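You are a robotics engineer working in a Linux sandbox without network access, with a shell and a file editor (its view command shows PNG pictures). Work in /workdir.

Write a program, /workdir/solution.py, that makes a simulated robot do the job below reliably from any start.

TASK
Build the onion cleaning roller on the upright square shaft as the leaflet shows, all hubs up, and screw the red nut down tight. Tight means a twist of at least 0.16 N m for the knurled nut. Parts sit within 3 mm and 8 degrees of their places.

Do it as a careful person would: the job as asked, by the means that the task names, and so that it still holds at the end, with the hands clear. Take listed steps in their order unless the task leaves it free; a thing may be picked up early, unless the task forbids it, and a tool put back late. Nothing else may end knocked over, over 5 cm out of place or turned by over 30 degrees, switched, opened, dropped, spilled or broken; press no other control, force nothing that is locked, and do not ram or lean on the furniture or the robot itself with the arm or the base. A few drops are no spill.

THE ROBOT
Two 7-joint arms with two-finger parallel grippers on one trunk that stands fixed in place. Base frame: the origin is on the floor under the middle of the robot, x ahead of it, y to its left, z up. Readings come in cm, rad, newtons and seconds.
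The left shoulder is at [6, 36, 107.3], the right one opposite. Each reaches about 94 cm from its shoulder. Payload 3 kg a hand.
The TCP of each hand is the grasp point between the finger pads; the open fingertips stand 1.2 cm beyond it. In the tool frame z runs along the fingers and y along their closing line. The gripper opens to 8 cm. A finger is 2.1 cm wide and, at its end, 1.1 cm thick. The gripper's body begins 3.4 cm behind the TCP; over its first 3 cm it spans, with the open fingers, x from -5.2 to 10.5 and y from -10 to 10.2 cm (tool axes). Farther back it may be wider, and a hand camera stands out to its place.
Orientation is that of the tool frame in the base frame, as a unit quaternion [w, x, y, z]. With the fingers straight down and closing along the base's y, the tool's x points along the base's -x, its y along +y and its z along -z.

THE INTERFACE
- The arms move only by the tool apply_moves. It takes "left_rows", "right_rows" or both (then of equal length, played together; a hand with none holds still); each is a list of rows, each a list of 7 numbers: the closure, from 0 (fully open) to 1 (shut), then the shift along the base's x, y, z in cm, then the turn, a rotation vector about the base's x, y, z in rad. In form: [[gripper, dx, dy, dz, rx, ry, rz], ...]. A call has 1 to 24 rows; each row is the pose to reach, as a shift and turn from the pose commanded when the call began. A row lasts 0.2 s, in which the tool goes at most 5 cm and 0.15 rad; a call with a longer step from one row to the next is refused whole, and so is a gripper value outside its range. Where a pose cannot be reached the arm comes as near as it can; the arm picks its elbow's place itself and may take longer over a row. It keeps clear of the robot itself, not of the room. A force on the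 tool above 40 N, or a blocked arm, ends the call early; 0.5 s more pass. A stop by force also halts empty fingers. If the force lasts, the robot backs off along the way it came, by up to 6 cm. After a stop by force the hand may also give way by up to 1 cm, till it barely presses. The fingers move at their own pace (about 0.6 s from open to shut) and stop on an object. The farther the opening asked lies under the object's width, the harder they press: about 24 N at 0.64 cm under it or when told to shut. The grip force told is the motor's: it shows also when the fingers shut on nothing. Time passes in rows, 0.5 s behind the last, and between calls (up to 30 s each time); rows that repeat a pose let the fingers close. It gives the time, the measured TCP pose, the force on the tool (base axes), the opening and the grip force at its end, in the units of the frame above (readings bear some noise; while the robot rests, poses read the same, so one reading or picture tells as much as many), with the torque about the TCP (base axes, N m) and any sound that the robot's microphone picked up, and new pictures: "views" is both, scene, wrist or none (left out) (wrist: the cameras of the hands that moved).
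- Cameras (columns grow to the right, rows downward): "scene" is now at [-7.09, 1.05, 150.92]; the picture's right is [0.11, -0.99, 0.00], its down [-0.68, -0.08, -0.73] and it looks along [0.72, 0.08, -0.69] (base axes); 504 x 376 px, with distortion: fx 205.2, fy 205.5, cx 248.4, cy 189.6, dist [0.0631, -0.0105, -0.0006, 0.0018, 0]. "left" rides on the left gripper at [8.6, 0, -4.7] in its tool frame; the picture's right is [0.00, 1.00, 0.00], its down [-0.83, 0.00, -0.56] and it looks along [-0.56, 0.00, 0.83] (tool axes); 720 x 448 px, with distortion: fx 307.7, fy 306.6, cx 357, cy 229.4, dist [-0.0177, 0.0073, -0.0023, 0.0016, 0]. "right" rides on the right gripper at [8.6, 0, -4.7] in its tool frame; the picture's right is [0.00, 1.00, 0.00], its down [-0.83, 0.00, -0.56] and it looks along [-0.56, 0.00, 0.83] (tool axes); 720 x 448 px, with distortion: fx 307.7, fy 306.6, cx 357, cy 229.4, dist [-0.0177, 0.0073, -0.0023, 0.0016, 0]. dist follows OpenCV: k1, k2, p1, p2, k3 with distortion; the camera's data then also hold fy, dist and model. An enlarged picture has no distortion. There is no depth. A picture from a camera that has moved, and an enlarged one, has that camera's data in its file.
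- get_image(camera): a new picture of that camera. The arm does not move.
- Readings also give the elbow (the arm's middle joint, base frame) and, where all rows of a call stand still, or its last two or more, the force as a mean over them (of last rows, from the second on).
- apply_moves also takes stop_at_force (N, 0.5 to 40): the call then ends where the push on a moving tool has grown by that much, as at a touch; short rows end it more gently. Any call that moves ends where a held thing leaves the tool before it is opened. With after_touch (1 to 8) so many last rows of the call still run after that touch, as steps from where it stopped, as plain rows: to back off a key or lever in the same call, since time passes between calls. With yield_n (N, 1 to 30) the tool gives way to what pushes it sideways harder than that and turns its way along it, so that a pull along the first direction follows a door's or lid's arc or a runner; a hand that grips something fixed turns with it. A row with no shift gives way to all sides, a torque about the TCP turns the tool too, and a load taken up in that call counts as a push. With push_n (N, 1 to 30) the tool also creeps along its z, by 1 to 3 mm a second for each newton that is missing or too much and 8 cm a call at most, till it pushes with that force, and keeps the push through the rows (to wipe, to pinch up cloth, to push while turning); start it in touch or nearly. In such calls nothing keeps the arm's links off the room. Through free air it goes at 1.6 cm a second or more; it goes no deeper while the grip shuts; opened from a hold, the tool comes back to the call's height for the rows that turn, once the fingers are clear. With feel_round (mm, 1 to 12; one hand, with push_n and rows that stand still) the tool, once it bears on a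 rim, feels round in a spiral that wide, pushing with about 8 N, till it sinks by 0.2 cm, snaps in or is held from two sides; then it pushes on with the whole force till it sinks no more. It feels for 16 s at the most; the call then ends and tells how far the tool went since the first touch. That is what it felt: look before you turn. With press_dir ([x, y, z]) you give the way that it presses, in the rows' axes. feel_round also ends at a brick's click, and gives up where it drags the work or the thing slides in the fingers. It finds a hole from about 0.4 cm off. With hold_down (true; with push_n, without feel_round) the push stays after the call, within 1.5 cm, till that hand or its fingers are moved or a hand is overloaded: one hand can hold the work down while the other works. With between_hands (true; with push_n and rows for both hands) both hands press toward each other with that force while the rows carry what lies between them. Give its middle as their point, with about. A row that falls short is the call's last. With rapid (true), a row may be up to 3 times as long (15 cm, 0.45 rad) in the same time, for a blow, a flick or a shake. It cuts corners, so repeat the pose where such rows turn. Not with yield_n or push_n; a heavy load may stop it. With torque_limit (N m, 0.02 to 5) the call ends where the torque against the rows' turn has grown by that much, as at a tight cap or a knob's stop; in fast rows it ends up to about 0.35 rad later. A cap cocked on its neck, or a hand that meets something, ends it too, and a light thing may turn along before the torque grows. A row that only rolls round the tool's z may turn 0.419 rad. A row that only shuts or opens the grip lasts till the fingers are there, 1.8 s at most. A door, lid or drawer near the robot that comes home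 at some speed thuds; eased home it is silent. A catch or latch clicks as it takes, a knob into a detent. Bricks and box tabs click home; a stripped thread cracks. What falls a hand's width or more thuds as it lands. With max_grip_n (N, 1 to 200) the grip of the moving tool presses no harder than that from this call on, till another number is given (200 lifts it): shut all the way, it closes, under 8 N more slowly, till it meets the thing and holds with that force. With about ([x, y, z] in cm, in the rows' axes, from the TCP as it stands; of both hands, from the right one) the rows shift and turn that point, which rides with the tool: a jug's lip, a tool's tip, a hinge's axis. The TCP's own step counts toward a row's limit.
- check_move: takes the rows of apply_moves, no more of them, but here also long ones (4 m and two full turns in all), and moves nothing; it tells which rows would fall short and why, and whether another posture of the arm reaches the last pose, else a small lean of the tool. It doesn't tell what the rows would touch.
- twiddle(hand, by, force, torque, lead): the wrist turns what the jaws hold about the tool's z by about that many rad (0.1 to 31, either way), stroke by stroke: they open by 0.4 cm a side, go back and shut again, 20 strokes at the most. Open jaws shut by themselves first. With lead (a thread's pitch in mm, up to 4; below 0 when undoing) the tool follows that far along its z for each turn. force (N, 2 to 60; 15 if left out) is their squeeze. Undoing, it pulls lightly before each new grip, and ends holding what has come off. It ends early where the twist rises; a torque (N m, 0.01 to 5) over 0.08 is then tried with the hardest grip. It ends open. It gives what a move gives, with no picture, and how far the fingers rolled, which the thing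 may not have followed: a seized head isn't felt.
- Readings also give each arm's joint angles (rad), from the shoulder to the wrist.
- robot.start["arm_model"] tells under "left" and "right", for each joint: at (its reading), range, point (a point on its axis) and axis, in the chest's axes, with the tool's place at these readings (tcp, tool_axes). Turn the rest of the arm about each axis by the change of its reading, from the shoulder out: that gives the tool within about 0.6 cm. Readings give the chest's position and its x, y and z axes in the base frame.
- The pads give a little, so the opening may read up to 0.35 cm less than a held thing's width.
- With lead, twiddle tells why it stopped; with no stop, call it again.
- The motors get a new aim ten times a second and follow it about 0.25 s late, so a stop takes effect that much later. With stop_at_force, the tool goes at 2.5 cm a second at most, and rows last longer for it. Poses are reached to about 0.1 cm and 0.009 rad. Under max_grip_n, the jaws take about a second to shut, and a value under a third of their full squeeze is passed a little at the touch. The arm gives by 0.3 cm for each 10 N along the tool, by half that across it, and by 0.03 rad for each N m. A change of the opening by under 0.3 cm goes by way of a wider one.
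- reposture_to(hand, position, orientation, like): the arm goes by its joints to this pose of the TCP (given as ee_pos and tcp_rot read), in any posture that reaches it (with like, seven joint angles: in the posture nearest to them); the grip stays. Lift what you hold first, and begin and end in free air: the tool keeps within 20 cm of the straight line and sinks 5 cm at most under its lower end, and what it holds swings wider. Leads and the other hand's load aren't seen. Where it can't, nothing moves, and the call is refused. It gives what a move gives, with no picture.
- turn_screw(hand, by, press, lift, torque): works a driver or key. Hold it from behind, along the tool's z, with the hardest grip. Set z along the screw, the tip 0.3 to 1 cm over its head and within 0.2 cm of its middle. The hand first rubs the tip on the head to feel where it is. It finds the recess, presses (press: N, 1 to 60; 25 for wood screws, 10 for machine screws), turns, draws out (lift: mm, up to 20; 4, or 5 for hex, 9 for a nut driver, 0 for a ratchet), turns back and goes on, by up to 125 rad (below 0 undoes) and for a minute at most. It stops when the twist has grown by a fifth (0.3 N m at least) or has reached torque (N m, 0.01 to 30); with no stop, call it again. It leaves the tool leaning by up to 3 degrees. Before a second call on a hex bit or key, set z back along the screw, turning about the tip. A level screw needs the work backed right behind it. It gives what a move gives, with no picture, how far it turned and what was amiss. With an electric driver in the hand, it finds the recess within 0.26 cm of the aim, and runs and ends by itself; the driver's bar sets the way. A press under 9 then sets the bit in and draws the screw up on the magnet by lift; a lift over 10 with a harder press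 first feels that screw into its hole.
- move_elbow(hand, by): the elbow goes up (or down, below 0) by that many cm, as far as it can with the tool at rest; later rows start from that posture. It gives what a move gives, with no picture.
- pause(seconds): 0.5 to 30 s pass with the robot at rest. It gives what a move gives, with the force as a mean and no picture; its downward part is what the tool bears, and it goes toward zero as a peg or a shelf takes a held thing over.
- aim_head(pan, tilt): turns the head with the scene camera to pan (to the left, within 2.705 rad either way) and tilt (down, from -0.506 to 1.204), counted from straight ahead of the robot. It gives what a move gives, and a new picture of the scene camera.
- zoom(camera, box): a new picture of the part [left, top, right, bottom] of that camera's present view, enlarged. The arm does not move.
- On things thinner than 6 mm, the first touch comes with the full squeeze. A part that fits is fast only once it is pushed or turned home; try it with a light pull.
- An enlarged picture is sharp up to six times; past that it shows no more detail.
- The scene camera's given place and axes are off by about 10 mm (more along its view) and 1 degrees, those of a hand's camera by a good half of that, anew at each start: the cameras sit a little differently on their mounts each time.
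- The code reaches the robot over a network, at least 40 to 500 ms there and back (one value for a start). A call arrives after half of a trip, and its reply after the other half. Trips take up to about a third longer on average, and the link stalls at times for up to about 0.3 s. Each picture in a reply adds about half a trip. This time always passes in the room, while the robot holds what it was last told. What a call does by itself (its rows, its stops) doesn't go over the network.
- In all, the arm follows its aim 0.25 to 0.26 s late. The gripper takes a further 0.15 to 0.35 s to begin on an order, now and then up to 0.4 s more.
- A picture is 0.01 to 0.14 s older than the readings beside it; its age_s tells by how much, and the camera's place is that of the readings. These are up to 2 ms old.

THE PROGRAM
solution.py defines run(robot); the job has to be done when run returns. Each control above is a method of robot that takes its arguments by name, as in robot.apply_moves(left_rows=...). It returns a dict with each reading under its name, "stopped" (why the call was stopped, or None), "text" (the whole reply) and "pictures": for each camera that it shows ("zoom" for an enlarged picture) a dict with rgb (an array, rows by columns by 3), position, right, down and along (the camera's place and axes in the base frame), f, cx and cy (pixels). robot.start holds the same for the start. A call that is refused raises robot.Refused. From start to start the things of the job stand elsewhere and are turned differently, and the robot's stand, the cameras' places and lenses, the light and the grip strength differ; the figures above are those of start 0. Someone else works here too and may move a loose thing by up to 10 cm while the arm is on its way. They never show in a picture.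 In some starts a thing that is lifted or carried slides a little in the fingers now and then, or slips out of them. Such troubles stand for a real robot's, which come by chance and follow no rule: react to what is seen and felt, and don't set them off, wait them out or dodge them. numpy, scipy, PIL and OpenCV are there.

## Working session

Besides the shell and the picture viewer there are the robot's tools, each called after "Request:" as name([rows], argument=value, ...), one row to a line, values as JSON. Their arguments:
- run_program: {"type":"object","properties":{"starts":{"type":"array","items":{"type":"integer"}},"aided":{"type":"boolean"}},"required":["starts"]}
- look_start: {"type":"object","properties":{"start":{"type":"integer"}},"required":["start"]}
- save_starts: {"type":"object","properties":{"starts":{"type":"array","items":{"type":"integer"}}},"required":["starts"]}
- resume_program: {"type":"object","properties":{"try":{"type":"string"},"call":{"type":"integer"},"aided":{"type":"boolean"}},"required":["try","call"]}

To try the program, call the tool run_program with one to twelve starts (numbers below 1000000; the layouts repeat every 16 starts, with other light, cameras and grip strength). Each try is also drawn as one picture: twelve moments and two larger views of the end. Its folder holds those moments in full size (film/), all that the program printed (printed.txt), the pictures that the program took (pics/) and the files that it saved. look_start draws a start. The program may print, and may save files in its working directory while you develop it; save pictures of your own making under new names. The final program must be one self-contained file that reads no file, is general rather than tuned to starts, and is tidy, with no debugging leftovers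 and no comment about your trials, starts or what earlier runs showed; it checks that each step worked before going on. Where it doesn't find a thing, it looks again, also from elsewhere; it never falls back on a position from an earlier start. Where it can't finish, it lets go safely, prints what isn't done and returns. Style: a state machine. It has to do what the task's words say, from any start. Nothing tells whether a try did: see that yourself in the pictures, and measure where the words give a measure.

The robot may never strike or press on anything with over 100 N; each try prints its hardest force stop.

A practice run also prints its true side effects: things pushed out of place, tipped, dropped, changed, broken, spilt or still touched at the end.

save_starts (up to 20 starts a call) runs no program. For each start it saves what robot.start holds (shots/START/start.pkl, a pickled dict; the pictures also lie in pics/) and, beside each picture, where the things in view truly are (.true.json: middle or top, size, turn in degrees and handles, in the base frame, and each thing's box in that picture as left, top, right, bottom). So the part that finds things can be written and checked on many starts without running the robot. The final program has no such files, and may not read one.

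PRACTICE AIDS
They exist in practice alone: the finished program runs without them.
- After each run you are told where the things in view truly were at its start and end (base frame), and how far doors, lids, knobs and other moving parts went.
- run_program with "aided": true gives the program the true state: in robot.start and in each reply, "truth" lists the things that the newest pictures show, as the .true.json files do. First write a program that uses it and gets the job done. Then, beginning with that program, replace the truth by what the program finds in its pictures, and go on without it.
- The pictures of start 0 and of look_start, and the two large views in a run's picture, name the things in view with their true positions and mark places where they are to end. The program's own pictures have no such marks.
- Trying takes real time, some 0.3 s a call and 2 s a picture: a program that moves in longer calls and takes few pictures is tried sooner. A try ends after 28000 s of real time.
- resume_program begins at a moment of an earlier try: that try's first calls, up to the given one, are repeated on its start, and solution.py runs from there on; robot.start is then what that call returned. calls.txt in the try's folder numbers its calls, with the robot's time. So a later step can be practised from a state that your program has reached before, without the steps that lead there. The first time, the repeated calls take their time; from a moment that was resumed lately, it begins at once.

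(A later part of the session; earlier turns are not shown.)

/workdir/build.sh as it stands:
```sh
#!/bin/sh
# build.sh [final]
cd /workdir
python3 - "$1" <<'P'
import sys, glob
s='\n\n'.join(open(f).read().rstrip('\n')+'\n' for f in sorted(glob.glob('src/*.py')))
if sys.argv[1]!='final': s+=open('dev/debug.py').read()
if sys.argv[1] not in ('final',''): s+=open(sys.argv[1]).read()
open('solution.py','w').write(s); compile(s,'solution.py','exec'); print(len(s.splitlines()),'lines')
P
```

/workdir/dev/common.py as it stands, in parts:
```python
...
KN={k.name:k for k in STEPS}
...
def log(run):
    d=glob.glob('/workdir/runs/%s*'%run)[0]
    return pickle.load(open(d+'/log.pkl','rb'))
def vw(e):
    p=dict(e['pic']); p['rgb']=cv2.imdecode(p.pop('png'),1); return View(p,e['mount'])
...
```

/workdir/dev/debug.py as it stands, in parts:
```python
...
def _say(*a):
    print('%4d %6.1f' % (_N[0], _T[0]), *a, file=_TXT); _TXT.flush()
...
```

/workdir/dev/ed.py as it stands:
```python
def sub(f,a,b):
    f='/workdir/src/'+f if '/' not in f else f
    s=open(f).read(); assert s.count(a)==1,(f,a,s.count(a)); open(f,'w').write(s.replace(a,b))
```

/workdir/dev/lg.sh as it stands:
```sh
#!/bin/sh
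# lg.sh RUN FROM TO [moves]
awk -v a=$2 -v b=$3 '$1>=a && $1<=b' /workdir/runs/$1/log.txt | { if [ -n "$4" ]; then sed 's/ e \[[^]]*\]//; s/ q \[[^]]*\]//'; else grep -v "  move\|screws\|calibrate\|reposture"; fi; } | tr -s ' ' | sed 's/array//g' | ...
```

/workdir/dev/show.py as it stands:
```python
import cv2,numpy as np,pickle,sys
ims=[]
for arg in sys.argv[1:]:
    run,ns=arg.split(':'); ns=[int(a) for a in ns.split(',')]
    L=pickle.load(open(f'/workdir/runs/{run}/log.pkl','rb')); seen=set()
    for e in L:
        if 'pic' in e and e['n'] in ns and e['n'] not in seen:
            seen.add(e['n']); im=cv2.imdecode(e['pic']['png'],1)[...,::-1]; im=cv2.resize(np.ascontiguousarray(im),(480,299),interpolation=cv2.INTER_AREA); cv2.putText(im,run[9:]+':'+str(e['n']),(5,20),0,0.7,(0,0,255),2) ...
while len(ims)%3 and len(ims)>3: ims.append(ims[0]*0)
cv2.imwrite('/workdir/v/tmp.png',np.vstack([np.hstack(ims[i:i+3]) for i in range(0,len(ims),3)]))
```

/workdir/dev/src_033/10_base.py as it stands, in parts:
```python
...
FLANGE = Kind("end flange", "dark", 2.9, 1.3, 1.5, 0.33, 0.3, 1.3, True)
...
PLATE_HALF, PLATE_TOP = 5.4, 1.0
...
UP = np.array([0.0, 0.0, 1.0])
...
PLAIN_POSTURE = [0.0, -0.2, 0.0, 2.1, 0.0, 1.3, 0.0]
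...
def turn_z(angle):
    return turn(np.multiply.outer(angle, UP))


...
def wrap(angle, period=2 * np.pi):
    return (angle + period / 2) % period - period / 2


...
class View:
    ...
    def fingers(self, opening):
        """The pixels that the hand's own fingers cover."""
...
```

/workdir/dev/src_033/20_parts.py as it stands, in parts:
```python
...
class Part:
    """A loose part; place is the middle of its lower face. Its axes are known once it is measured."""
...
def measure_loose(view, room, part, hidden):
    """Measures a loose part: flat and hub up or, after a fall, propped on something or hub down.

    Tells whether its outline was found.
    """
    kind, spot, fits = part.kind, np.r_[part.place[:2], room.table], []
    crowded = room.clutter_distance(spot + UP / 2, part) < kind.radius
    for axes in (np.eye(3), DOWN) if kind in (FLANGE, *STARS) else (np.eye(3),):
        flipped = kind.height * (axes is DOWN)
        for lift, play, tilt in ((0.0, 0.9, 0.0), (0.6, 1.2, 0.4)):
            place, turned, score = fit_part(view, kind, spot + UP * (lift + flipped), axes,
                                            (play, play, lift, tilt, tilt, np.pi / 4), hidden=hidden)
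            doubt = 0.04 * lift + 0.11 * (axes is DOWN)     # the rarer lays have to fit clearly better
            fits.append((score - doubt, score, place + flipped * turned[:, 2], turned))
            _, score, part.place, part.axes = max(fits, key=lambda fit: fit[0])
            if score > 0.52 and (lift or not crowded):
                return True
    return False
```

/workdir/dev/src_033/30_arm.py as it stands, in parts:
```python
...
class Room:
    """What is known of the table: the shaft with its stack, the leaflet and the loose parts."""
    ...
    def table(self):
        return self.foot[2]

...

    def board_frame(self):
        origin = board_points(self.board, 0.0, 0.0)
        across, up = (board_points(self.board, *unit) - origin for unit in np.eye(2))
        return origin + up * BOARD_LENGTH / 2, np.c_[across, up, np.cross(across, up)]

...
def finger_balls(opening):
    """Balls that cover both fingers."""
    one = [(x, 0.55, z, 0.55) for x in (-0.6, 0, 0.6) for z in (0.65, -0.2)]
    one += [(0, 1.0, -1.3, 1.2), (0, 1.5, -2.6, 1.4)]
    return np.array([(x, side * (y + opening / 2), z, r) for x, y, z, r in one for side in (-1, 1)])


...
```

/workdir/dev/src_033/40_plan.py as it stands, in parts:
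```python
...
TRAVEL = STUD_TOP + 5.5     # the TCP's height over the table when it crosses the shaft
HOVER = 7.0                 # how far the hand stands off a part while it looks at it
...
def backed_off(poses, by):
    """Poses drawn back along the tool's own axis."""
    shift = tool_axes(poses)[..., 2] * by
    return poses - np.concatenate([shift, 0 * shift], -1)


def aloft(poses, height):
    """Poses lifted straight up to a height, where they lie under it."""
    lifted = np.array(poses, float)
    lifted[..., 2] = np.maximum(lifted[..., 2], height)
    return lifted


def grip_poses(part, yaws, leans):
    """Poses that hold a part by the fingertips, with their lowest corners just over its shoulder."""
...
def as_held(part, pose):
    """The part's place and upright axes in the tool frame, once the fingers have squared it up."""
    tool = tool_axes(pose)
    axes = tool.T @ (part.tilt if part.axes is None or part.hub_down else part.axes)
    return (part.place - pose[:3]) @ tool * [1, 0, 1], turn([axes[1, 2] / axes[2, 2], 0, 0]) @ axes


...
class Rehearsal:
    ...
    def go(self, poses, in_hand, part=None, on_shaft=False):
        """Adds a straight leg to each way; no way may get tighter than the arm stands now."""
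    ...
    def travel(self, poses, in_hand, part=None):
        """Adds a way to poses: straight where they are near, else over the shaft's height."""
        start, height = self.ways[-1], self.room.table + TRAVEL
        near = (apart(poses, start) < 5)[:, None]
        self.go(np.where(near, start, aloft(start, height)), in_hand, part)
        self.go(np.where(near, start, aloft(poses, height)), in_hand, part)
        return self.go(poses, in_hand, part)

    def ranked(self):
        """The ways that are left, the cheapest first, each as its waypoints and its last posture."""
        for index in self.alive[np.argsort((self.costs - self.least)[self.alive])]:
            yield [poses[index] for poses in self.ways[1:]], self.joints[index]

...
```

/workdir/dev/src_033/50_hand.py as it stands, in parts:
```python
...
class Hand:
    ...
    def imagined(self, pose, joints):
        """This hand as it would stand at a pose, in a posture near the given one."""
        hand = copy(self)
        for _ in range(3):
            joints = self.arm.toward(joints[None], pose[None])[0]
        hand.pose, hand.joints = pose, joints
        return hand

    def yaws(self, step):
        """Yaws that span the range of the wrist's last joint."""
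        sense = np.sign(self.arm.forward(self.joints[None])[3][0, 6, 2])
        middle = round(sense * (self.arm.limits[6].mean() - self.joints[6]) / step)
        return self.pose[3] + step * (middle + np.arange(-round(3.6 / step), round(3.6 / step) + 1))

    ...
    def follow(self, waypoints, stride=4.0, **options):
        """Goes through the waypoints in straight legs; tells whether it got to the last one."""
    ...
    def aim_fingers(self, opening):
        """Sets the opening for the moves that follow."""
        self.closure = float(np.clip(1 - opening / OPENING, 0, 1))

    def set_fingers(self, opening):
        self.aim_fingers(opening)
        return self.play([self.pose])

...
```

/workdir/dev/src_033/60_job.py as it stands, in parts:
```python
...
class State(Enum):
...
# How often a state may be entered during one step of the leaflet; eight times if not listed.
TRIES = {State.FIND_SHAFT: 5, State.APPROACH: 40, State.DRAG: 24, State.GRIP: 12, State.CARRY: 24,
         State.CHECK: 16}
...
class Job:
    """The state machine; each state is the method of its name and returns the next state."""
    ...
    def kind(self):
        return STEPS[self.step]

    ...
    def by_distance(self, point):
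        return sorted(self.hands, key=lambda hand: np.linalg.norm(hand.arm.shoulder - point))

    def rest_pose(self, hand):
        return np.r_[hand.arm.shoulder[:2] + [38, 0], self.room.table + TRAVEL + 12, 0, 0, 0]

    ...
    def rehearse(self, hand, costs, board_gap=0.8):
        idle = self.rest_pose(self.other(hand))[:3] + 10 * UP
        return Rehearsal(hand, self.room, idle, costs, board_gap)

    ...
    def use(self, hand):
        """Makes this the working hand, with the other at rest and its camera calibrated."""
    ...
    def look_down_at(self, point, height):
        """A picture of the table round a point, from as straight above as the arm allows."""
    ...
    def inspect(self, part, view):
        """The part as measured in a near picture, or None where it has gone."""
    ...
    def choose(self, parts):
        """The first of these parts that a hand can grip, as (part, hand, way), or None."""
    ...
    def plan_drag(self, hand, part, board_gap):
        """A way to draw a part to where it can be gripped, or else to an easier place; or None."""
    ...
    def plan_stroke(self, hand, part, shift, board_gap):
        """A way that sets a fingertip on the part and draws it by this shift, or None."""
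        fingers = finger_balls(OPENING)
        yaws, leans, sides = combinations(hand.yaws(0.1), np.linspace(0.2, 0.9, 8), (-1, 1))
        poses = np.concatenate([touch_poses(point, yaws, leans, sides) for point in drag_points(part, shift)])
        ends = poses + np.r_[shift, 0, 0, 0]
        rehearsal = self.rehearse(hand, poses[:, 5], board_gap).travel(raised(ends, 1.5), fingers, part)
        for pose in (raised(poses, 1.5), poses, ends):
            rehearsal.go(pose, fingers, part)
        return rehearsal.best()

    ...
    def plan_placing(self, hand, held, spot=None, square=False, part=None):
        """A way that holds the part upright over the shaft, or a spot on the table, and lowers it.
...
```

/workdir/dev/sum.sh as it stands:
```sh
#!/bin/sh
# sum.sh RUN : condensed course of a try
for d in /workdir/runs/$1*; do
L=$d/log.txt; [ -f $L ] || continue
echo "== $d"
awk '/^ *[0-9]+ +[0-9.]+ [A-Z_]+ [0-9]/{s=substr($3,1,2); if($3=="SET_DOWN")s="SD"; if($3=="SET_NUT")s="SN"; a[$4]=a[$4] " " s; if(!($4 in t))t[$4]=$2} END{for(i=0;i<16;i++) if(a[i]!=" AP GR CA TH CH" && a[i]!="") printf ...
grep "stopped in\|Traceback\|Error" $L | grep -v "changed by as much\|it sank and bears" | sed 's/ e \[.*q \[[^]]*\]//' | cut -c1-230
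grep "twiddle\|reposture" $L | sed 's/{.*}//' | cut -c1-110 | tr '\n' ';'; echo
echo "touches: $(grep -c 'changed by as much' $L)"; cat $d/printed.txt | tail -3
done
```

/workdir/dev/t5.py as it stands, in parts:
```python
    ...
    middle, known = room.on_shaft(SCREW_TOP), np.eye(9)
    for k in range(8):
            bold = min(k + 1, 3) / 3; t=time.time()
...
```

```bash
cd /workdir/dev; sed -i 's/for ls,rs in .*/for ls,rs in ((np.linspace(.2,.9,8),(0,)),((1.0,1.1,1.2,1.3),(0,)),((.2,.4,.6,.8),(.35,.6,-.35,-.6))):/; s/for da in (0,.7,-.7,1.2,-1.2)/for da in (0,.9,-.9)/; s/for k in range(8)/for k in (0,1,2,3,4,6)/' t51.py; export OMP_NUM_THREADS=1 OPENBLAS_NUM_THREADS=1; (timeout 560 python3 t51.py 0:1:5.6 0:3:4.6 0:11:5.6 0:9:4.6 0:14:5.3 > /tmp/a.txt &  timeout 560 python3 t51.py 14:1:5.6 14:3:4.6 14:11:5.6 14:9:4.6 14:14:5.3 > /tmp/b.txt; wait); cat /tmp/a.txt /tmp/b.txt
```

```text
0:1:5.6 end flange -[0, 0, 0] G[6, 0, 4] G[0, 0, 0] G[57, 17, 67] G[0, 0, 0] G[91, 22, 63]
0:3:4.6 white spacer -[0, 0, 0] -[0, 0, 0] -[0, 0, 0] -[0, 0, 0] -[0, 0, 0] -[0, 0, 0]
0:11:5.6 end flange -[0, 0, 0] -[2, 12, 1] -[4, 30, 2] -[4, 32, 1] -[0, 0, 0] -[4, 24, 1]
0:9:4.6 white spacer -[0, 0, 0] -[0, 0, 0] -[0, 0, 0] -[0, 0, 0] -[0, 0, 0] -[0, 0, 0]
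14:1:5.6 end flange G[18, 0, 16] G[23, 0, 18] -[0, 0, 0] G[38, 27, 67] G[0, 0, 0] G[0, 0, 0]
14:3:4.6 white spacer -[0, 0, 0] -[0, 0, 0] -[0, 0, 0] -[0, 0, 0] -[0, 0, 0] -[0, 0, 0]
14:11:5.6 end flange -[0, 0, 0] -[2, 2, 0] -[0, 0, 0] -[2, 13, 0] -[0, 0, 0] -[3, 13, 0]
14:9:4.6 white spacer -[0, 0, 0] -[0, 0, 0] -[0, 0, 0] -[0, 0, 0] -[0, 0, 0] -[0, 0, 0]
```

```bash
cd /workdir; awk '$1>=303 && $1<=309' runs/033_start158/log.txt | grep move | sed 's/{.*}//' | tr -s ' ' | cut -c1-230; grep -n "^ *30[6-9]" runs/033_start158/calls.txt | cut -c1-200; grep -l "arm was blocked" runs/*/log.txt
```

```text
 303 1041.8 move right 20 [80.7, -28.03, 84.4] e [-0.02 0.05 -0.9 -0.1 0.03 -0.09] F [0.0, 0.0, -0.7] w 7.98 q [-0.34 0.92 0.55 1.46 -0.5 0.72 -3.33] 
 304 1045.3 move right 15 [80.85, -28.21, 77.42] e [ 0.13 -0.14 -0.9 -0.09 0.05 -0.22] F [-0.1, 0.5, -0.3] w 7.98 q [-0.3 1.05 0.49 1.4 -0.54 0.64 -3.32] 
 305 1049.3 move right 17 [87.57, -31.94, 77.36] e [-0.08 0.08 -0.96 0.01 0.08 -0.13] F [-0.3, -0.1, 0.9] w 7.98 q [-0.22 1.31 0.51 0.88 -0.48 0.88 -3.49] 
 306 1051.1 move right 7 [87.69, -31.89, 76.8] e [ 0.03 0.13 0. -0.11 0.04 -0. ] F [0.0, 0.7, 0.9] w 7.99 q [-0.21 1.33 0.5 0.85 -0.48 0.88 -3.5 ] stopped in row 6 (right hand): the force on the tool changed by as much as was aske
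 307 1056.3 move right 23 [80.8, -28.22, 76.74] e [ 0.08 -0.18 -0.06 -0.45 -0.4 -0.2 ] F [1.8, 0.6, 4.2] w 7.99 q [-0.29 1.06 0.48 1.41 -0.55 0.62 -3.31] 
 308 1057.7 move right 19 [80.68, -27.99, 78.13] e [0. 0. 0. 0. 0. 0.] F [-0.5, 0.1, -1.0] w 7.98 q [-0.31 1.04 0.51 1.41 -0.54 0.65 -3.33] stopped in row 4 (right hand): the arm was blocked; the commanded pose is now the measured
 309 1062.7 move right 20 [85.04, -34.62, 99.34] e [0.01 0.02 0.06 0.28 0.09 0.03] F [0.0, 0.2, -0.3] w 7.98 q [-0.49 0.7 0.58 1.6 -0.43 0.37 -3.15] 
306:306 1051.1 s apply_moves
307:307 1056.3 s apply_moves
308:308 1057.7 s apply_moves
309:309 1062.7 s apply_moves
runs/016_start14/log.txt
runs/027_start3/log.txt
runs/033_start158/log.txt
```

```bash
cd /workdir; PYTHONPATH=dev python3 - <<'P'
from ed import sub
sub('30_arm.py','''    def board_frame(self):''','''    def floor_under(self, place):
        """The point under a place: on the base plate, or else on the table."""
        on_plate = np.abs((place - self.foot) @ turn_z(self.yaw))[:2].max() < PLATE_HALF - 0.2
        return np.r_[place[:2], self.table + PLATE_TOP * on_plate]

    def board_frame(self):''')
sub('20_parts.py','part.kind, np.r_[part.place[:2], room.table], []','part.kind, room.floor_under(part.place), []')
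sub('60_job.py','np.linspace(0.2, 0.9, 8)','np.linspace(0.2, 1.2, 11)')
sub('60_job.py','State.APPROACH: 40, State.DRAG: 24','State.APPROACH: 48, State.DRAG: 36')
P
grep -n "APPROACH 11" runs/033_start158/log.txt | head -3; python3 - <<'P'
import pickle
ck=pickle.load(open('/workdir/runs/033_start158/ck.pkl','rb'))
print([(n,pickle.loads(c)['state'],pickle.loads(c)['step']) for n,c in ck.items() if n<70 or 345<n<365])
P
python3 dev/resume2.py 033_start158:57:2 033_start158:356:1
```

```text
733: 356 1165.4 APPROACH 11 end flange
737: 359 1174.2 APPROACH 11 end flange
828: 379 1301.1 APPROACH 11 end flange
[(16, 'survey', 0), (22, 'approach', 0), (24, 'grip', 0), (28, 'carry', 0), (30, 'thread', 0), (34, 'check', 0), (36, 'approach', 1), (38, 'grip', 1), (42, 'carry', 1), (43, 'carry', 1), (44, 'check', 1), (47, 'check', 1), (50, 'survey', 1), (57, 'approach', 1), (347, 'carry', 10), (349, 'thread', 10), (353, 'check', 10), (356, 'approach', 11), (359, 'approach', 11)]
1748 lines
033_start158 57 132.9 approach 1
033_start158 356 1165.4 approach 11
```

Request:
resume_program(try="033_start158", call=57)

```text
start 158: the program ran to its end; ended at 232 s after 41 calls; force stops 0; side effects: none; picture: runs/034_start158/film.png
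truly, at the start (base frame, cm): ball bearing middle [62.8, -30.9, 74.6], turned -138.0 degrees; end flange middle [54.2, -25.4, 74.6], turned -162.0 degrees; blue star middle [77.7, -13.8, 74.9], turned -171.0 degrees; white spacer middle [54.5, -15.1, 74.5], turned 172.0 degrees; yellow star middle [90.2, -11.4, 74.9], turned -164.0 degrees; white spacer middle [48.1, -10.7, 74.5], turned 163.0 degrees; blue star middle [91.9, -25.3, 74.9], turned -162.0 degrees; white spacer middle [40.9, -8.5, 74.5], turned -168.0 degrees; yellow star middle [92.8, -43.6, 74.9], turned -179.0 degrees; white spacer middle [31.8, -10.9, 74.5], turned 169.0 degrees; blue star middle [80.9, -28.7, 74.9], turned 180.0 degrees; end flange middle [44.2, -27.2, 74.6], turned -161.0 degrees; ball bearing middle [44.0, -17.8, 74.6], turned -173.0 degrees; white spacer middle [37.4, -17.7, 74.5], turned 169.0 degrees; drive pulley middle [33.9, -38.4, 74.8], turned 167.0 degrees; knurled nut middle [36.0, -25.7, 74.8], turned -6.0 degrees
truly, at the end (base frame, cm): ball bearing middle [64.0, -17.5, 77.0], turned -138.0 degrees; end flange middle [64.0, -17.5, 78.2], turned 179.0 degrees; blue star middle [64.0, -17.5, 79.8], turned -180.0 degrees; white spacer middle [54.5, -15.1, 74.5], turned 172.0 degrees; yellow star middle [90.2, -11.4, 74.9], turned -164.0 degrees; white spacer middle [48.1, -10.7, 74.5], turned 163.0 degrees; blue star middle [91.9, -25.3, 74.9], turned -162.0 degrees; white spacer middle [40.9, -8.5, 74.5], turned -168.0 degrees; yellow star middle [92.8, -43.6, 74.9], turned -179.0 degrees; white spacer middle [31.8, -10.9, 74.5], turned 169.0 degrees; blue star middle [80.9, -28.7, 74.9], turned 180.0 degrees; end flange middle [40.7, -34.4, 74.6], turned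 -162.0 degrees; ball bearing middle [44.0, -17.8, 74.6], turned -173.0 degrees; white spacer middle [37.4, -17.7, 74.5], turned 169.0 degrees; drive pulley middle [33.9, -38.4, 74.8], turned 167.0 degrees; knurled nut middle [36.0, -25.7, 74.8], turned -6.0 degrees
calls 98 sim 232.0 real 115 cpu 31
```

```bash
cd /workdir; W=200 dev/lg.sh 034_start158 57 85 | grep -v "plan 0" | head -40; python3 dev/show.py 034_start158:60,61,62,63,64
```

```text
 57 0.0 APPROACH 1 end flange
 60 138.9 DRAG 1 end flange
 60 138.9 plan 105 / 150 (1.5, ([ 61.72, -24.7 , 99.28, -0.93, 0. , 0.6 ]))
 62 144.4 parts [('white', 54.5, -15.0, 0.91)] 0.2
 62 144.4 fit end flange place [ 59.6 -21.84 74.97] moved [ 0.6 -0.77 0. ] turn [ 0. 0. -3.75] score 0.31 1.6
 62 144.4 fit end flange place [ 59.95 -21.39 75.06] moved [ 0.96 -0.32 -0.51] turn [ 22.46 -21.32 2.46] score 0.34 1.4
 62 144.4 fit end flange place [ 59.48 -21.89 76.27] moved [ 0.48 -0.82 0. ] turn [ 0. 0. -2.26] score 0.32 1.6
 62 144.4 fit end flange place [ 59.54 -21.83 76.27] moved [ 0.55 -0.76 -0.59] turn [-5.73 -0.37 -1.44] score 0.35 1.5
 62 144.4 APPROACH 1 end flange
 62 144.4 SURVEY 1 end flange
 62 144.4 plan 27 / 150 (1.5, ([ 83.93, -29.78, 107.28, -1.83, 0. , 0.6 ]))
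 64 154.4 parts [('yellow', 92.9, -43.5, 0.96), ('yellow', 90.1, -11.3, 0.95), ('blue', 91.9, -25.2, 0.92), ('blue', 81.0, -28.5, 0.91), ('blue', 77.7, -13.7, 0.89)] 1.7
 64 154.4 plan 45 / 150 (1.5, ([ 65.61, -29.72, 107.28, -1.23, -0. , 0.6 ]))
 66 158.6 parts [('ball', 44.0, -17.8, 1.2), ('blue', 80.8, -28.6, 0.94), ('blue', 77.7, -13.8, 0.93), ('white', 40.7, -8.4, 0.92), ('white', 37.4, -17.6, 0.92), ('white', 47.9, -10.7, 0.92), ('white'
 66 158.6 plan 102 / 150 (1.5, ([ 46.76, -28.16, 107.28, -0.63, 0. , 0.6 ]))
 68 162.9 parts [('ball', 44.0, -17.8, 1.1), ('drive', 34.1, -38.3, 1.0), ('knurled', 36.0, -25.6, 1.0), ('white', 40.8, -8.3, 0.91), ('white', 37.3, -17.7, 0.91), ('white', 31.8, -10.9, 0.91), ('whit
 68 162.9 find_board [ 65.75 -37.25 73.97 4.62] 1.1
 68 162.9 APPROACH 1 end flange
 68 162.9 plan 14 / 19 (1.33, ([ 64.05, -17.43, 96.1 , 0.12, 0. , 0. ]))
 70 171.0 parts [('ball', 43.9, -17.9, 1.18), ('white', 54.4, -15.2, 0.92), ('end', 44.0, -27.5, 0.81), ('end', 48.7, -21.8, 0.77)] 0.2
 70 171.0 fit end flange place [ 48.74 -22.18 73.97] moved [ 0.04 -0.35 0. ] turn [ 0. 0. 17.91] score 0.62 2.0
 70 171.0 plan 3 / 5 (1.33, ([ 64.05, -17.43, 96.1 , -0.19, 0. , 0. ]))
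 70 171.0 GRIP 1 end flange
 74 179.7 CARRY 1 end flange
 74 179.7 plan 3 / 5 (1.33, ([ 64.01, -17.43, 96.09, -0.19, 0. , 0. ]))
 76 183.8 fit end flange place [ 64.09 -17.45 100.65] moved [-0.01 -0.03 0.05] turn [ 0.13 1.31 -2.61] score 0.50 1.6
 76 183.8 plan 3 / 5 (1.11, ([ 63.97, -17.39, 96.29, -0.14, 0. , -0.02]))
 76 183.8 THREAD 1 end flange
 80 193.5 CHECK 1 end flange
 82 195.2 fit end flange place [ 63.99 -17.47 77.7 ] moved [-0.06 -0.04 -0.07] turn [ 0. 0. -2.2] score 0.52 1.5
 82 195.2 colour 1.0
 82 195.2 APPROACH 2 blue star
 82 195.2 plan 7 / 19 (1.5, ([ 64.18, -17.62, 96.95, -0.95, 0. , 0.6 ]))
 85 204.0 parts [('blue', 77.8, -13.8, 0.88)] 0.2
 85 204.0 fit blue star place [ 77.76 -13.81 73.97] moved [-0.07 -0.01 0. ] turn [0. 0. 9.19] score 0.75 2.6
 85 204.0 plan 2 / 4 (1.5, ([ 64.07, -17.67, 96.95, -1.5 , 0. , 0.6 ]))
 85 204.0 GRIP 2 blue star
```

```bash
cd /workdir/dev; cat flip.py; cat > t52.py <<'P'
from common import *
import io
run='033_start158'; Lg=log(run); ck=pickle.load(open('/workdir/runs/%s/ck.pkl'%run,'rb')); st=pickle.load(open('/workdir/runs/%s/first.pkl'%run,'rb'))
class R: pass
for n,c in ((62,57),(361,359)):
    e=next(e for e in Lg if e['n']==n and e['f']=='fit_part'); k=pickle.loads(ck[c])
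    r=R(); r.start=st; job=Job(r); room=job.room=Room(None,np.zeros(4)); room.__dict__.update(k['room']); job.step=k['step']
    room.parts=[Part(KN[a],p,s) for a,p,s in k['parts']]
    for h in job.hands:
        h.shaft=room.foot,room.yaw; p=job.rest_pose(h); p[3]=min(h.yaws(0.1),key=lambda y:abs(wrap(y)))
        g=h.imagined(p,np.array(PLAIN_POSTURE)); g=h.imagined(p,g.joints); h.pose=h.measured=p; h.joints=g.joints
    job.hand=job.hands[1]
    part=min((p for p in room.parts if p.kind is FLANGE),key=lambda p:np.linalg.norm(p.place-room.foot)); job.part=part
    print('listed',part.place,'choose',job.choose([part]) is not None)
    v=vw(e); ok=measure_loose(v,room,part,v.fingers(8)); print(ok,part.place,part.axis)
    c=job.choose([part]); print('choose',c and (c[1].name,c[2][-1]))
    for h in job.hands:
        t=time.time(); w=job.plan_drag(h,part,0.1); print(h.name,w and (w[-2],w[-1]),round(time.time()-t))
P
OMP_NUM_THREADS=1 timeout 560 python3 t52.py
```

```text
# ---- FLIP HARNESS (practice only) ----
_FLIPPED = set(); _STOP[0] = 5
_approach = Job.approach
def _flip(self):
    parts = sorted((p for p in self.room.parts if p.kind is self.kind), key=lambda p: np.linalg.norm(p.place - self.room.foot))
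    if self.step in (1, 2, 4) and self.step not in _FLIPPED and parts:
        _FLIPPED.add(self.step); _JOB[0] = self; self._state = 'flip'; _say('FLIP', self.step, self.kind.name)
        keep = globals()['rim_poses']; globals()['rim_poses'] = lambda part, yaws: grip_poses(part, yaws, np.full(len(yaws), 0.8))
        part = parts[0]; hand = self.by_distance(part.place)[0]; self.use(hand)
        part = self.inspect(part, self.look_down_at(part.place, 34))
        way = part and self.plan_turning(hand, part); globals()['rim_poses'] = keep
        if way is None: _say('no flip'); return _approach(self)
        hand.aim_fingers(self.opening); hand.follow(way[:3]); hand.follow([way[3]], 0.4, stop_at_force=6); hand.set_fingers(0)
        hand.follow(way[4:], 2.5); hand.set_fingers(OPENING); hand.follow([raised(hand.pose, HOVER)], 1.0)
        return State.SURVEY
    return _approach(self)
Job.approach = _flip
listed [ 58.99 -21.07  73.97] choose False
True [ 59.35 -20.94  74.97] [0. 0. 1.]
choose ('right', array([ 59.3 , -21.16,  77.08,  -1.8 ,   0.  ,   0.6 ]))
left (array([ 60.46, -16.49,  77.27,  -3.5 ,   0.  ,   1.  ]), array([ 52.58, -17.9 ,  77.27,  -3.5 ,   0.  ,   1.  ])) 7
right (array([ 54.87, -20.14,  77.35,  -1.7 ,   0.  ,   0.5 ]), array([ 47.95, -24.16,  77.35,  -1.7 ,   0.  ,   0.5 ])) 5
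listed [ 59.29 -20.92  74.01] choose False
True [ 59.35 -20.94  74.97] [0. 0. 1.]
choose None
left (array([ 56.87, -24.79,  77.27,  -3.6 ,   0.  ,   1.  ]), array([ 51.7 , -18.68,  77.27,  -3.6 ,   0.  ,   1.  ])) 35
right (array([ 54.97, -19.69,  77.35,  -1.9 ,   0.  ,   0.8 ]), array([ 48.05, -23.71,  77.35,  -1.9 ,   0.  ,   0.8 ])) 5
```

```bash
cd /workdir; cat > dev/plate.py <<'P'


# ---- PLATE HARNESS (practice only) ----
_LAID = set(); _RNG = np.random.default_rng(int(_time.time() * 1e3) % 2**31)
_STEPS = (0, 1, 2, 3, 5, 9, 11, 12, 14, 15)
_approach = Job.approach
def _lay(self):
    parts = sorted((p for p in self.room.parts if p.kind is self.kind), key=lambda p: np.linalg.norm(p.place - self.room.foot))
    if self.step in _STEPS and self.step not in _LAID and parts:
        _LAID.add(self.step); _JOB[0] = self; self._state = 'lay'; _say('LAY', self.step, self.kind.name)
        part = parts[0]; hand = self.by_distance(part.place)[0]; self.use(hand); room = self.room
        part = self.inspect(part, self.look_down_at(part.place, 34))
        if part is None: return State.APPROACH
        yaws = hand.yaws(0.15); poses, fingers = grip_poses(part, yaws, np.full(len(yaws), 0.75)), finger_balls(self.opening)
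        reh = self.rehearse(hand, 0 * yaws).travel(backed_off(poses, HOVER), fingers).go(poses, fingers, part)
        found = None
        for way, joints in islice(reh.ranked(), 0, 20, 7):
            lifted = hand.imagined(backed_off(way[-1], HOVER / 2), joints); held = as_held(part, way[-1])
            for _ in range(6):
                c = np.r_[_RNG.choice([-1, 1], 2) * _RNG.uniform(3.9, 5.0, 2), 0]; spot = room.foot + room.axes @ c
                keep = room.parts; room.parts = [p for p in keep if p is not part]
                for dz in (2.0, 4.0):
                    if found is None and self.plan_placing(lifted, held, spot + UP * dz) is not None: found = way, spot + UP * dz
                room.parts = keep
                if found: break
            if found: break
        if found is None: _say('no lay'); return _approach(self)
        way, spot = found
        hand.aim_fingers(self.opening); hand.follow(way[:3]); hand.follow([way[3]], 0.4, stop_at_force=6); hand.set_fingers(0)
        held = as_held(part, hand.measured); room.parts.remove(part); hand.follow([backed_off(way[3], HOVER / 2)])
        way = self.plan_placing(hand, held, spot)
        if way is not None:
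            _say('LAID at', spot - room.foot); hand.follow(way[:3], 3.0); hand.follow(way[3:], 0.5, stop_at_force=6)
        hand.set_fingers(self.opening)
        if way is not None: hand.follow([way[2], way[1]], 2.0)
        else: hand.follow([aloft(hand.pose, room.table + TRAVEL)])
        return State.SURVEY
    return _approach(self)
Job.approach = _lay
TRIES[State.SURVEY] = 4; TRIES[State.DRAG] = 16
P
./build.sh dev/plate.py
```

```text
1770 lines
```

Request:
run_program(starts=[0,1,5,8,12,15])

```text
start 0: the program ran to its end; ended at 1406 s after 445 calls; force stops 1, the hardest at 40 N; side effects: none; picture: runs/035_start0/film.png
truly, at the start (base frame, cm): ball bearing middle [69.4, -6.5, 74.6], turned -62.0 degrees; end flange middle [78.1, -7.4, 74.6], turned -111.0 degrees; blue star middle [62.5, 18.1, 74.9], turned -75.0 degrees; white spacer middle [62.4, -7.1, 74.5], turned -69.0 degrees; yellow star middle [63.0, 34.5, 74.9], turned -83.0 degrees; white spacer middle [63.8, -14.0, 74.5], turned -104.0 degrees; blue star middle [74.4, 34.0, 74.9], turned -77.0 degrees; white spacer middle [59.9, -19.5, 74.5], turned -85.0 degrees; yellow star middle [90.0, 32.0, 74.9], turned -78.0 degrees; white spacer middle [62.6, -27.0, 74.5], turned -94.0 degrees; blue star middle [77.3, 15.4, 74.9], turned -49.0 degrees; end flange middle [79.9, -16.9, 74.6], turned -96.0 degrees; ball bearing middle [72.1, -17.4, 74.6], turned -86.0 degrees; white spacer middle [66.7, -21.5, 74.5], turned -89.0 degrees; drive pulley middle [86.4, -28.0, 74.8], turned -63.0 degrees; knurled nut middle [76.0, -28.2, 74.8], turned 94.0 degrees
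truly, at the end (base frame, cm): ball bearing middle [67.5, 4.0, 77.0], turned -52.0 degrees; end flange middle [67.5, 4.0, 78.2], turned -89.0 degrees; blue star middle [67.5, 4.1, 79.8], turned -90.0 degrees; yellow star middle [67.5, 4.0, 82.7], turned -90.0 degrees; white spacer middle [67.5, 4.0, 84.1], turned -118.0 degrees; blue star middle [67.5, 4.1, 91.3], turned -90.0 degrees; white spacer middle [67.5, 4.0, 87.0], turned -64.0 degrees; yellow star middle [67.5, 4.0, 88.4], turned -90.0 degrees; white spacer middle [67.5, 4.0, 95.2], turned -71.0 degrees; blue star middle [67.5, 4.0, 85.5], turned -89.0 degrees; end flange middle [67.5, 4.0, 92.8], turned -90.0 degrees; ball bearing middle [67.6, 4.0, 94.1], turned -65.0 degrees; white spacer middle [67.5, 4.1, 89.9], turned -65.0 degrees; drive pulley middle [67.5, 4.1, 96.6], turned -90.0 degrees; knurled nut middle [67.5, 4.0, 98.2], turned 121.0 degrees
calls 445 sim 1406.0 real 1297 cpu 249

start 1: the program ran to its end; ended at 1270 s after 422 calls; force stops 0; side effects: none; picture: runs/035_start1/film.png
truly, at the start (base frame, cm): ball bearing middle [69.9, -9.9, 74.6], turned -73.0 degrees; end flange middle [78.5, -5.0, 74.6], turned -112.0 degrees; blue star middle [61.8, 18.7, 74.9], turned -81.0 degrees; white spacer middle [63.8, -7.5, 74.5], turned -80.0 degrees; yellow star middle [61.7, 32.5, 74.9], turned -75.0 degrees; white spacer middle [62.3, -14.7, 74.5], turned -89.0 degrees; blue star middle [73.0, 32.6, 74.9], turned -81.0 degrees; white spacer middle [59.7, -20.8, 74.5], turned -88.0 degrees; yellow star middle [85.9, 35.3, 74.9], turned -78.0 degrees; white spacer middle [62.9, -26.8, 74.5], turned -122.0 degrees; blue star middle [73.9, 17.1, 74.9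], turned -82.0 degrees; end flange middle [81.4, -14.7, 74.6], turned -81.0 degrees; ball bearing middle [69.9, -19.4, 74.6], turned -76.0 degrees; white spacer middle [69.1, -28.5, 74.5], turned -102.0 degrees; drive pulley middle [89.9, -25.6, 74.8], turned -50.0 degrees; knurled nut middle [75.0, -25.6, 74.8], turned 100.0 degrees
truly, at the end (base frame, cm): ball bearing middle [67.6, 4.0, 77.0], turned -40.0 degrees; end flange middle [67.5, 4.0, 92.8], turned -89.0 degrees; blue star middle [67.5, 4.0, 85.5], turned -90.0 degrees; yellow star middle [67.5, 4.0, 82.7], turned -90.0 degrees; white spacer middle [67.5, 4.0, 84.1], turned -17.0 degrees; blue star middle [67.5, 4.0, 91.3], turned -90.0 degrees; white spacer middle [67.6, 4.0, 87.0], turned -68.0 degrees; yellow star middle [67.5, 4.0, 88.4], turned -90.0 degrees; white spacer middle [67.6, 4.0, 89.9], turned -98.0 degrees; blue star middle [67.5, 4.0, 79.8], turned -89.0 degrees; end flange middle [67.5, 4.0, 78.2], turned -90.0 degrees; ball bearing middle [67.5, 4.0, 94.1], turned -54.0 degrees; white spacer middle [67.4, 4.0, 95.2], turned -79.0 degrees; drive pulley middle [67.5, 4.0, 96.6], turned -90.0 degrees; knurled nut middle [67.5, 4.0, 98.2], turned 138.0 degrees
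calls 422 sim 1269.7 real 1232 cpu 234

start 5: the program ran to its end; ended at 1268 s after 420 calls; force stops 0; side effects: none; picture: runs/035_start5/film.png
truly, at the start (base frame, cm): ball bearing middle [68.8, -7.9, 74.6], turned -85.0 degrees; end flange middle [78.3, -3.1, 74.6], turned -117.0 degrees; blue star middle [62.5, 16.9, 74.9], turned -72.0 degrees; white spacer middle [59.8, -4.5, 74.5], turned -98.0 degrees; yellow star middle [64.0, 33.7, 74.9], turned -93.0 degrees; white spacer middle [60.3, -9.7, 74.5], turned -109.0 degrees; blue star middle [75.4, 33.4, 74.9], turned -70.0 degrees; white spacer middle [57.9, -15.8, 74.5], turned -94.0 degrees; yellow star middle [87.9, 34.7, 74.9], turned -93.0 degrees; white spacer middle [61.6, -26.4, 74.5], turned -139.0 degrees; blue star middle [77.9, 18.9, 74.9], turned -51.0 degrees; end flange middle [77.6, -14.2, 74.6], turned -109.0 degrees; ball bearing middle [69.9, -19.6, 74.6], turned -89.0 degrees; white spacer middle [77.6, -24.7, 74.5], turned -79.0 degrees; drive pulley middle [85.0, -28.4, 74.8], turned -69.0 degrees; knurled nut middle [68.1, -13.7, 74.8], turned 82.0 degrees
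truly, at the end (base frame, cm): ball bearing middle [67.5, 4.0, 77.0], turned -112.0 degrees; end flange middle [67.5, 4.0, 78.2], turned -90.0 degrees; blue star middle [67.5, 4.0, 79.8], turned -90.0 degrees; white spacer middle [67.5, 4.0, 81.2], turned -164.0 degrees; yellow star middle [67.5, 4.1, 82.7], turned -90.0 degrees; white spacer middle [67.5, 4.0, 84.1], turned -104.0 degrees; blue star middle [67.5, 4.0, 91.3], turned -90.0 degrees; white spacer middle [67.5, 4.0, 87.0], turned -72.0 degrees; yellow star middle [67.5, 4.0, 88.4], turned -90.0 degrees; white spacer middle [67.5, 4.0, 95.2], turned -116.0 degrees; blue star middle [67.5, 4.0, 85.5], turned -90.0 degrees; end flange middle [67.5, 4.0, 92.8], turned -90.0 degrees; ball bearing middle [67.5, 4.0, 94.1], turned -69.0 degrees; white spacer middle [67.5, 4.0, 89.9], turned -62.0 degrees; drive pulley middle [67.5, 4.0, 96.6], turned 0.0 degrees; knurled nut middle [67.5, 4.0, 98.2], turned 99.0 degrees
calls 420 sim 1268.3 real 1224 cpu 228

start 8: the program ran to its end; ended at 1208 s after 414 calls; force stops 0; side effects: none; picture: runs/035_start8/film.png
truly, at the start (base frame, cm): ball bearing middle [72.1, -10.1, 74.6], turned -94.0 degrees; end flange middle [80.4, -7.9, 74.6], turned -110.0 degrees; blue star middle [61.1, 16.5, 74.9], turned -75.0 degrees; white spacer middle [61.0, -6.0, 74.5], turned -63.0 degrees; yellow star middle [62.9, 30.0, 74.9], turned -77.0 degrees; white spacer middle [59.9, -12.4, 74.5], turned -98.0 degrees; blue star middle [75.5, 30.9, 74.9], turned -81.0 degrees; white spacer middle [61.2, -20.8, 74.5], turned -130.0 degrees; yellow star middle [94.1, 30.9, 74.9], turned -76.0 degrees; white spacer middle [59.8, -27.5, 74.5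], turned -92.0 degrees; blue star middle [76.8, 19.5, 74.9], turned -95.0 degrees; end flange middle [80.1, -17.5, 74.6], turned -100.0 degrees; ball bearing middle [68.7, -17.5, 74.6], turned -106.0 degrees; white spacer middle [73.3, -24.4, 74.5], turned -86.0 degrees; drive pulley middle [90.5, -25.9, 74.8], turned -75.0 degrees; knurled nut middle [80.5, -26.7, 74.8], turned 95.0 degrees
truly, at the end (base frame, cm): ball bearing middle [67.5, 4.0, 77.0], turned -81.0 degrees; end flange middle [57.4, 13.2, 74.6], turned -103.0 degrees; blue star middle [67.5, 4.0, 79.8], turned -90.0 degrees; white spacer middle [67.5, 4.0, 81.2], turned -64.0 degrees; yellow star middle [67.5, 4.0, 82.7], turned -90.0 degrees; white spacer middle [67.5, 4.0, 84.1], turned -31.0 degrees; blue star middle [67.5, 4.0, 91.3], turned -90.0 degrees; white spacer middle [67.5, 4.0, 87.0], turned -107.0 degrees; yellow star middle [67.5, 4.0, 88.4], turned -90.0 degrees; white spacer middle [59.8, -27.5, 74.5], turned -92.0 degrees; blue star middle [67.5, 4.0, 85.5], turned -90.0 degrees; end flange middle [67.5, 4.0, 78.2], turned -90.0 degrees; ball bearing middle [68.7, -17.5, 74.6], turned -106.0 degrees; white spacer middle [67.5, 4.0, 89.9], turned -65.0 degrees; drive pulley middle [90.5, -25.9, 74.8], turned -75.0 degrees; knurled nut middle [80.5, -26.7, 74.8], turned 95.0 degrees
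Not done: survey did not succeed. Still to fit: end flange, ball bearing, white spacer, drive pulley, knurled nut.
calls 414 sim 1207.9 real 1149 cpu 245

start 12: the program ran to its end; ended at 1438 s after 460 calls; force stops 0; side effects: none; picture: runs/035_start12/film.png
truly, at the start (base frame, cm): ball bearing middle [68.4, -10.8, 74.6], turned -87.0 degrees; end flange middle [79.4, -2.0, 74.6], turned -93.0 degrees; blue star middle [61.3, 16.3, 74.9], turned -74.0 degrees; white spacer middle [59.7, -4.2, 74.5], turned -114.0 degrees; yellow star middle [62.0, 31.7, 74.9], turned -84.0 degrees; white spacer middle [60.1, -10.7, 74.5], turned -95.0 degrees; blue star middle [73.9, 33.9, 74.9], turned -60.0 degrees; white spacer middle [59.0, -17.7, 74.5], turned -92.0 degrees; yellow star middle [87.7, 34.0, 74.9], turned -101.0 degrees; white spacer middle [61.7, -24.5, 74.5], turned -116.0 degrees; blue star middle [74.5, 20.4, 74.9], turned -94.0 degrees; end flange middle [80.2, -12.4, 74.6], turned -85.0 degrees; ball bearing middle [71.6, -18.5, 74.6], turned -73.0 degrees; white spacer middle [68.3, -24.5, 74.5], turned -98.0 degrees; drive pulley middle [87.6, -27.0, 74.8], turned -57.0 degrees; knurled nut middle [78.9, -27.8, 74.8], turned 112.0 degrees
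truly, at the end (base frame, cm): ball bearing middle [67.6, 4.0, 77.0], turned -111.0 degrees; end flange middle [67.5, 4.1, 78.2], turned -90.0 degrees; blue star middle [67.5, 4.0, 79.8], turned -90.0 degrees; white spacer middle [67.5, 4.0, 81.2], turned -110.0 degrees; yellow star middle [67.5, 4.0, 82.7], turned -90.0 degrees; white spacer middle [67.5, 4.0, 84.1], turned 144.0 degrees; blue star middle [67.5, 4.0, 91.3], turned -90.0 degrees; white spacer middle [67.5, 4.1, 87.0], turned -69.0 degrees; yellow star middle [67.5, 4.0, 88.4], turned -90.0 degrees; white spacer middle [67.5, 4.0, 95.2], turned -93.0 degrees; blue star middle [67.5, 4.1, 85.5], turned -90.0 degrees; end flange middle [67.5, 4.0, 92.8], turned -90.0 degrees; ball bearing middle [67.5, 4.1, 94.1], turned -50.0 degrees; white spacer middle [67.5, 4.0, 89.9], turned -75.0 degrees; drive pulley middle [67.5, 4.0, 96.6], turned 0.0 degrees; knurled nut middle [67.5, 4.0, 98.2], turned 138.0 degrees
calls 460 sim 1437.5 real 1347 cpu 268

start 15: the program ran to its end; ended at 1458 s after 437 calls; force stops 0; side effects: none; picture: runs/035_start15/film.png
truly, at the start (base frame, cm): ball bearing middle [69.3, 2.6, 74.6], turned -80.0 degrees; end flange middle [80.1, 7.9, 74.6], turned -104.0 degrees; blue star middle [63.0, 27.5, 74.9], turned -75.0 degrees; white spacer middle [61.0, 3.9, 74.5], turned -94.0 degrees; yellow star middle [63.6, 39.0, 74.9], turned -98.0 degrees; white spacer middle [58.9, -2.2, 74.5], turned -103.0 degrees; blue star middle [75.5, 41.2, 74.9], turned -85.0 degrees; white spacer middle [58.4, -9.5, 74.5], turned -86.0 degrees; yellow star middle [90.2, 43.9, 74.9], turned -68.0 degrees; white spacer middle [59.2, -18.6, 74.5],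 turned -91.0 degrees; blue star middle [74.9, 25.2, 74.9], turned -97.0 degrees; end flange middle [78.1, -4.6, 74.6], turned -112.0 degrees; ball bearing middle [70.5, -9.1, 74.6], turned -96.0 degrees; white spacer middle [68.5, -16.4, 74.5], turned -115.0 degrees; drive pulley middle [86.5, -18.0, 74.8], turned -88.0 degrees; knurled nut middle [74.4, -17.6, 74.8], turned 86.0 degrees
truly, at the end (base frame, cm): ball bearing middle [67.4, 14.0, 77.0], turned -135.0 degrees; end flange middle [67.5, 14.1, 78.2], turned -90.0 degrees; blue star middle [67.5, 14.0, 85.5], turned -90.0 degrees; white spacer middle [67.5, 14.1, 81.2], turned -53.0 degrees; yellow star middle [67.5, 14.0, 82.7], turned -90.0 degrees; white spacer middle [67.5, 14.0, 84.1], turned 164.0 degrees; blue star middle [67.5, 14.0, 91.3], turned -90.0 degrees; white spacer middle [67.5, 14.0, 87.0], turned -65.0 degrees; yellow star middle [67.5, 14.0, 88.4], turned -90.0 degrees; white spacer middle [67.4, 14.0, 95.2], turned -46.0 degrees; blue star middle [67.4, 14.0, 79.8], turned -90.0 degrees; end flange middle [67.5, 14.1, 92.8], turned -90.0 degrees; ball bearing middle [67.5, 14.0, 94.1], turned -73.0 degrees; white spacer middle [67.5, 14.0, 89.9], turned -93.0 degrees; drive pulley middle [67.5, 14.0, 96.6], turned -91.0 degrees; knurled nut middle [67.5, 14.0, 98.2], turned 134.0 degrees
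calls 437 sim 1457.4 real 1323 cpu 237
```

```bash
cd /workdir; dev/sum.sh 035 | grep -v "reposture\|^touches\|^calls" | cut -c1-420; grep -c "LAID" runs/035*/log.txt
```

```text
== /workdir/runs/035_start0
0(0): FI SU LA SU AP AP DR AP GR CA TH CH | 1(246): LA SU AP AP DR AP GR CA TH CH | 2(421): LA AP GR CA TH CH | 3(478): LA SU AP AP DR AP GR CA TH CH | 5(671): LA SU AP AP AP AP AP GR CA TH CH | 7(852): AP AP GR CA TH CH | 9(948): LA AP GR CA TH CH | 11(1047): LA AP GR CA TH CH | 12(1097): LA AP GR CA TH CH | 14(1166): LA AP GR CA TH CH | 15(1206): LA AP GR CA SN TI CH | 
 191  591.6    move right 23 {'push_n': 4, 'press_dir': [0, 0, -1]} [77.31, -8.0, 75.9] stopped in row 23 (right hand): the force on the tool passed its limit at 40 N (the readings are from after the stop); the commanded pose is n
== /workdir/runs/035_start1
0(0): FI SU LA SU AP AP GR CA TH CH | 1(189): LA SU AP GR CA TH CH | 2(289): LA AP GR CA TH CH | 3(344): LA AP GR CA TH CH | 5(426): LA SU AP GR CA CA TH CH | 9(665): LA AP GR CA TH CH | 11(759): AP SU LA AP AP DR AP SU AP GR CA TH CH | 12(919): LA AP GR CA TH CH | 13(966): AP AP GR CA TH CH | 14(1015): LA AP GR CA TH CH | 15(1056): LA AP GR CA SN TI CH | 
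== /workdir/runs/035_start12
0(0): FI SU LA SU AP AP GR AP GR CA TH CH | 1(211): LA SU AP AP DR AP AP GR CA TH CH | 2(387): LA AP GR CA TH CH | 3(444): LA SU AP AP DR AP AP GR AP AP AP AP GR CA CA TH CH | 5(679): LA SU AP AP DR AP GR CA CA TH CH | 9(970): LA AP GR CA TH CH | 11(1064): LA AP GR CA TH CH | 12(1113): LA AP GR CA TH CH | 14(1185): LA AP GR CA TH CH | 15(1225): LA AP GR CA SN TI CH | 
== /workdir/runs/035_start15
0(0): FI SU LA SU AP AP GR CA TH CH | 1(235): LA SU AP AP DR AP GR CA TH CH | 2(393): LA AP GR CA TH CH | 3(444): LA SU AP AP DR AP GR CA CA TH CH | 5(654): LA SU AP AP GR CA CA TH CH | 7(809): AP AP GR CA TH CH | 9(904): LA AP GR CA TH CH | 11(1015): LA AP GR CA TH CH | 12(1069): LA AP GR CA TH CH | 14(1164): LA AP GR CA TH CH | 15(1219): LA AP GR CA SN TI CH | 
== /workdir/runs/035_start5
0(0): FI SU LA SU AP AP DR AP GR CA TH CH | 1(226): LA SU AP AP DR AP GR CA TH CH | 2(364): LA AP GR CA TH CH | 3(418): LA SU AP AP GR AP GR CA TH CH | 5(594): LA SU AP GR CA TH CH | 9(808): LA AP GR CA TH CH | 11(895): LA AP GR CA TH CH | 12(943): LA AP GR CA TH CH | 14(1012): LA AP GR CA TH CH | 15(1048): LA AP GR CA SN TI CH | 
== /workdir/runs/035_start8
0(0): FI SU LA SU AP AP DR AP GR CA TH CH | 1(241): LA SU AP GR CA TH CH | 2(354): LA AP GR CA TH CH | 3(410): LA SU AP GR CA TH CH | 5(546): LA SU AP AP DR AP GR CA TH CH | 8(799): AP AP DR AP GR CA TH CH | 9(898): LA AP GR CA TH CH | 10(952): AP AP SU AP GR CA TH CH | 11(1043): LA AP AP DR AP SU AP SU AP SU AP SU AP | 
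Not done: survey did not succeed. Still to fit: end flange, ball bearing, white spacer, drive pulley, knurled nut.
runs/035_start0/log.txt:4
runs/035_start1/log.txt:3
runs/035_start12/log.txt:4
runs/035_start15/log.txt:4
runs/035_start5/log.txt:3
runs/035_start8/log.txt:3
```

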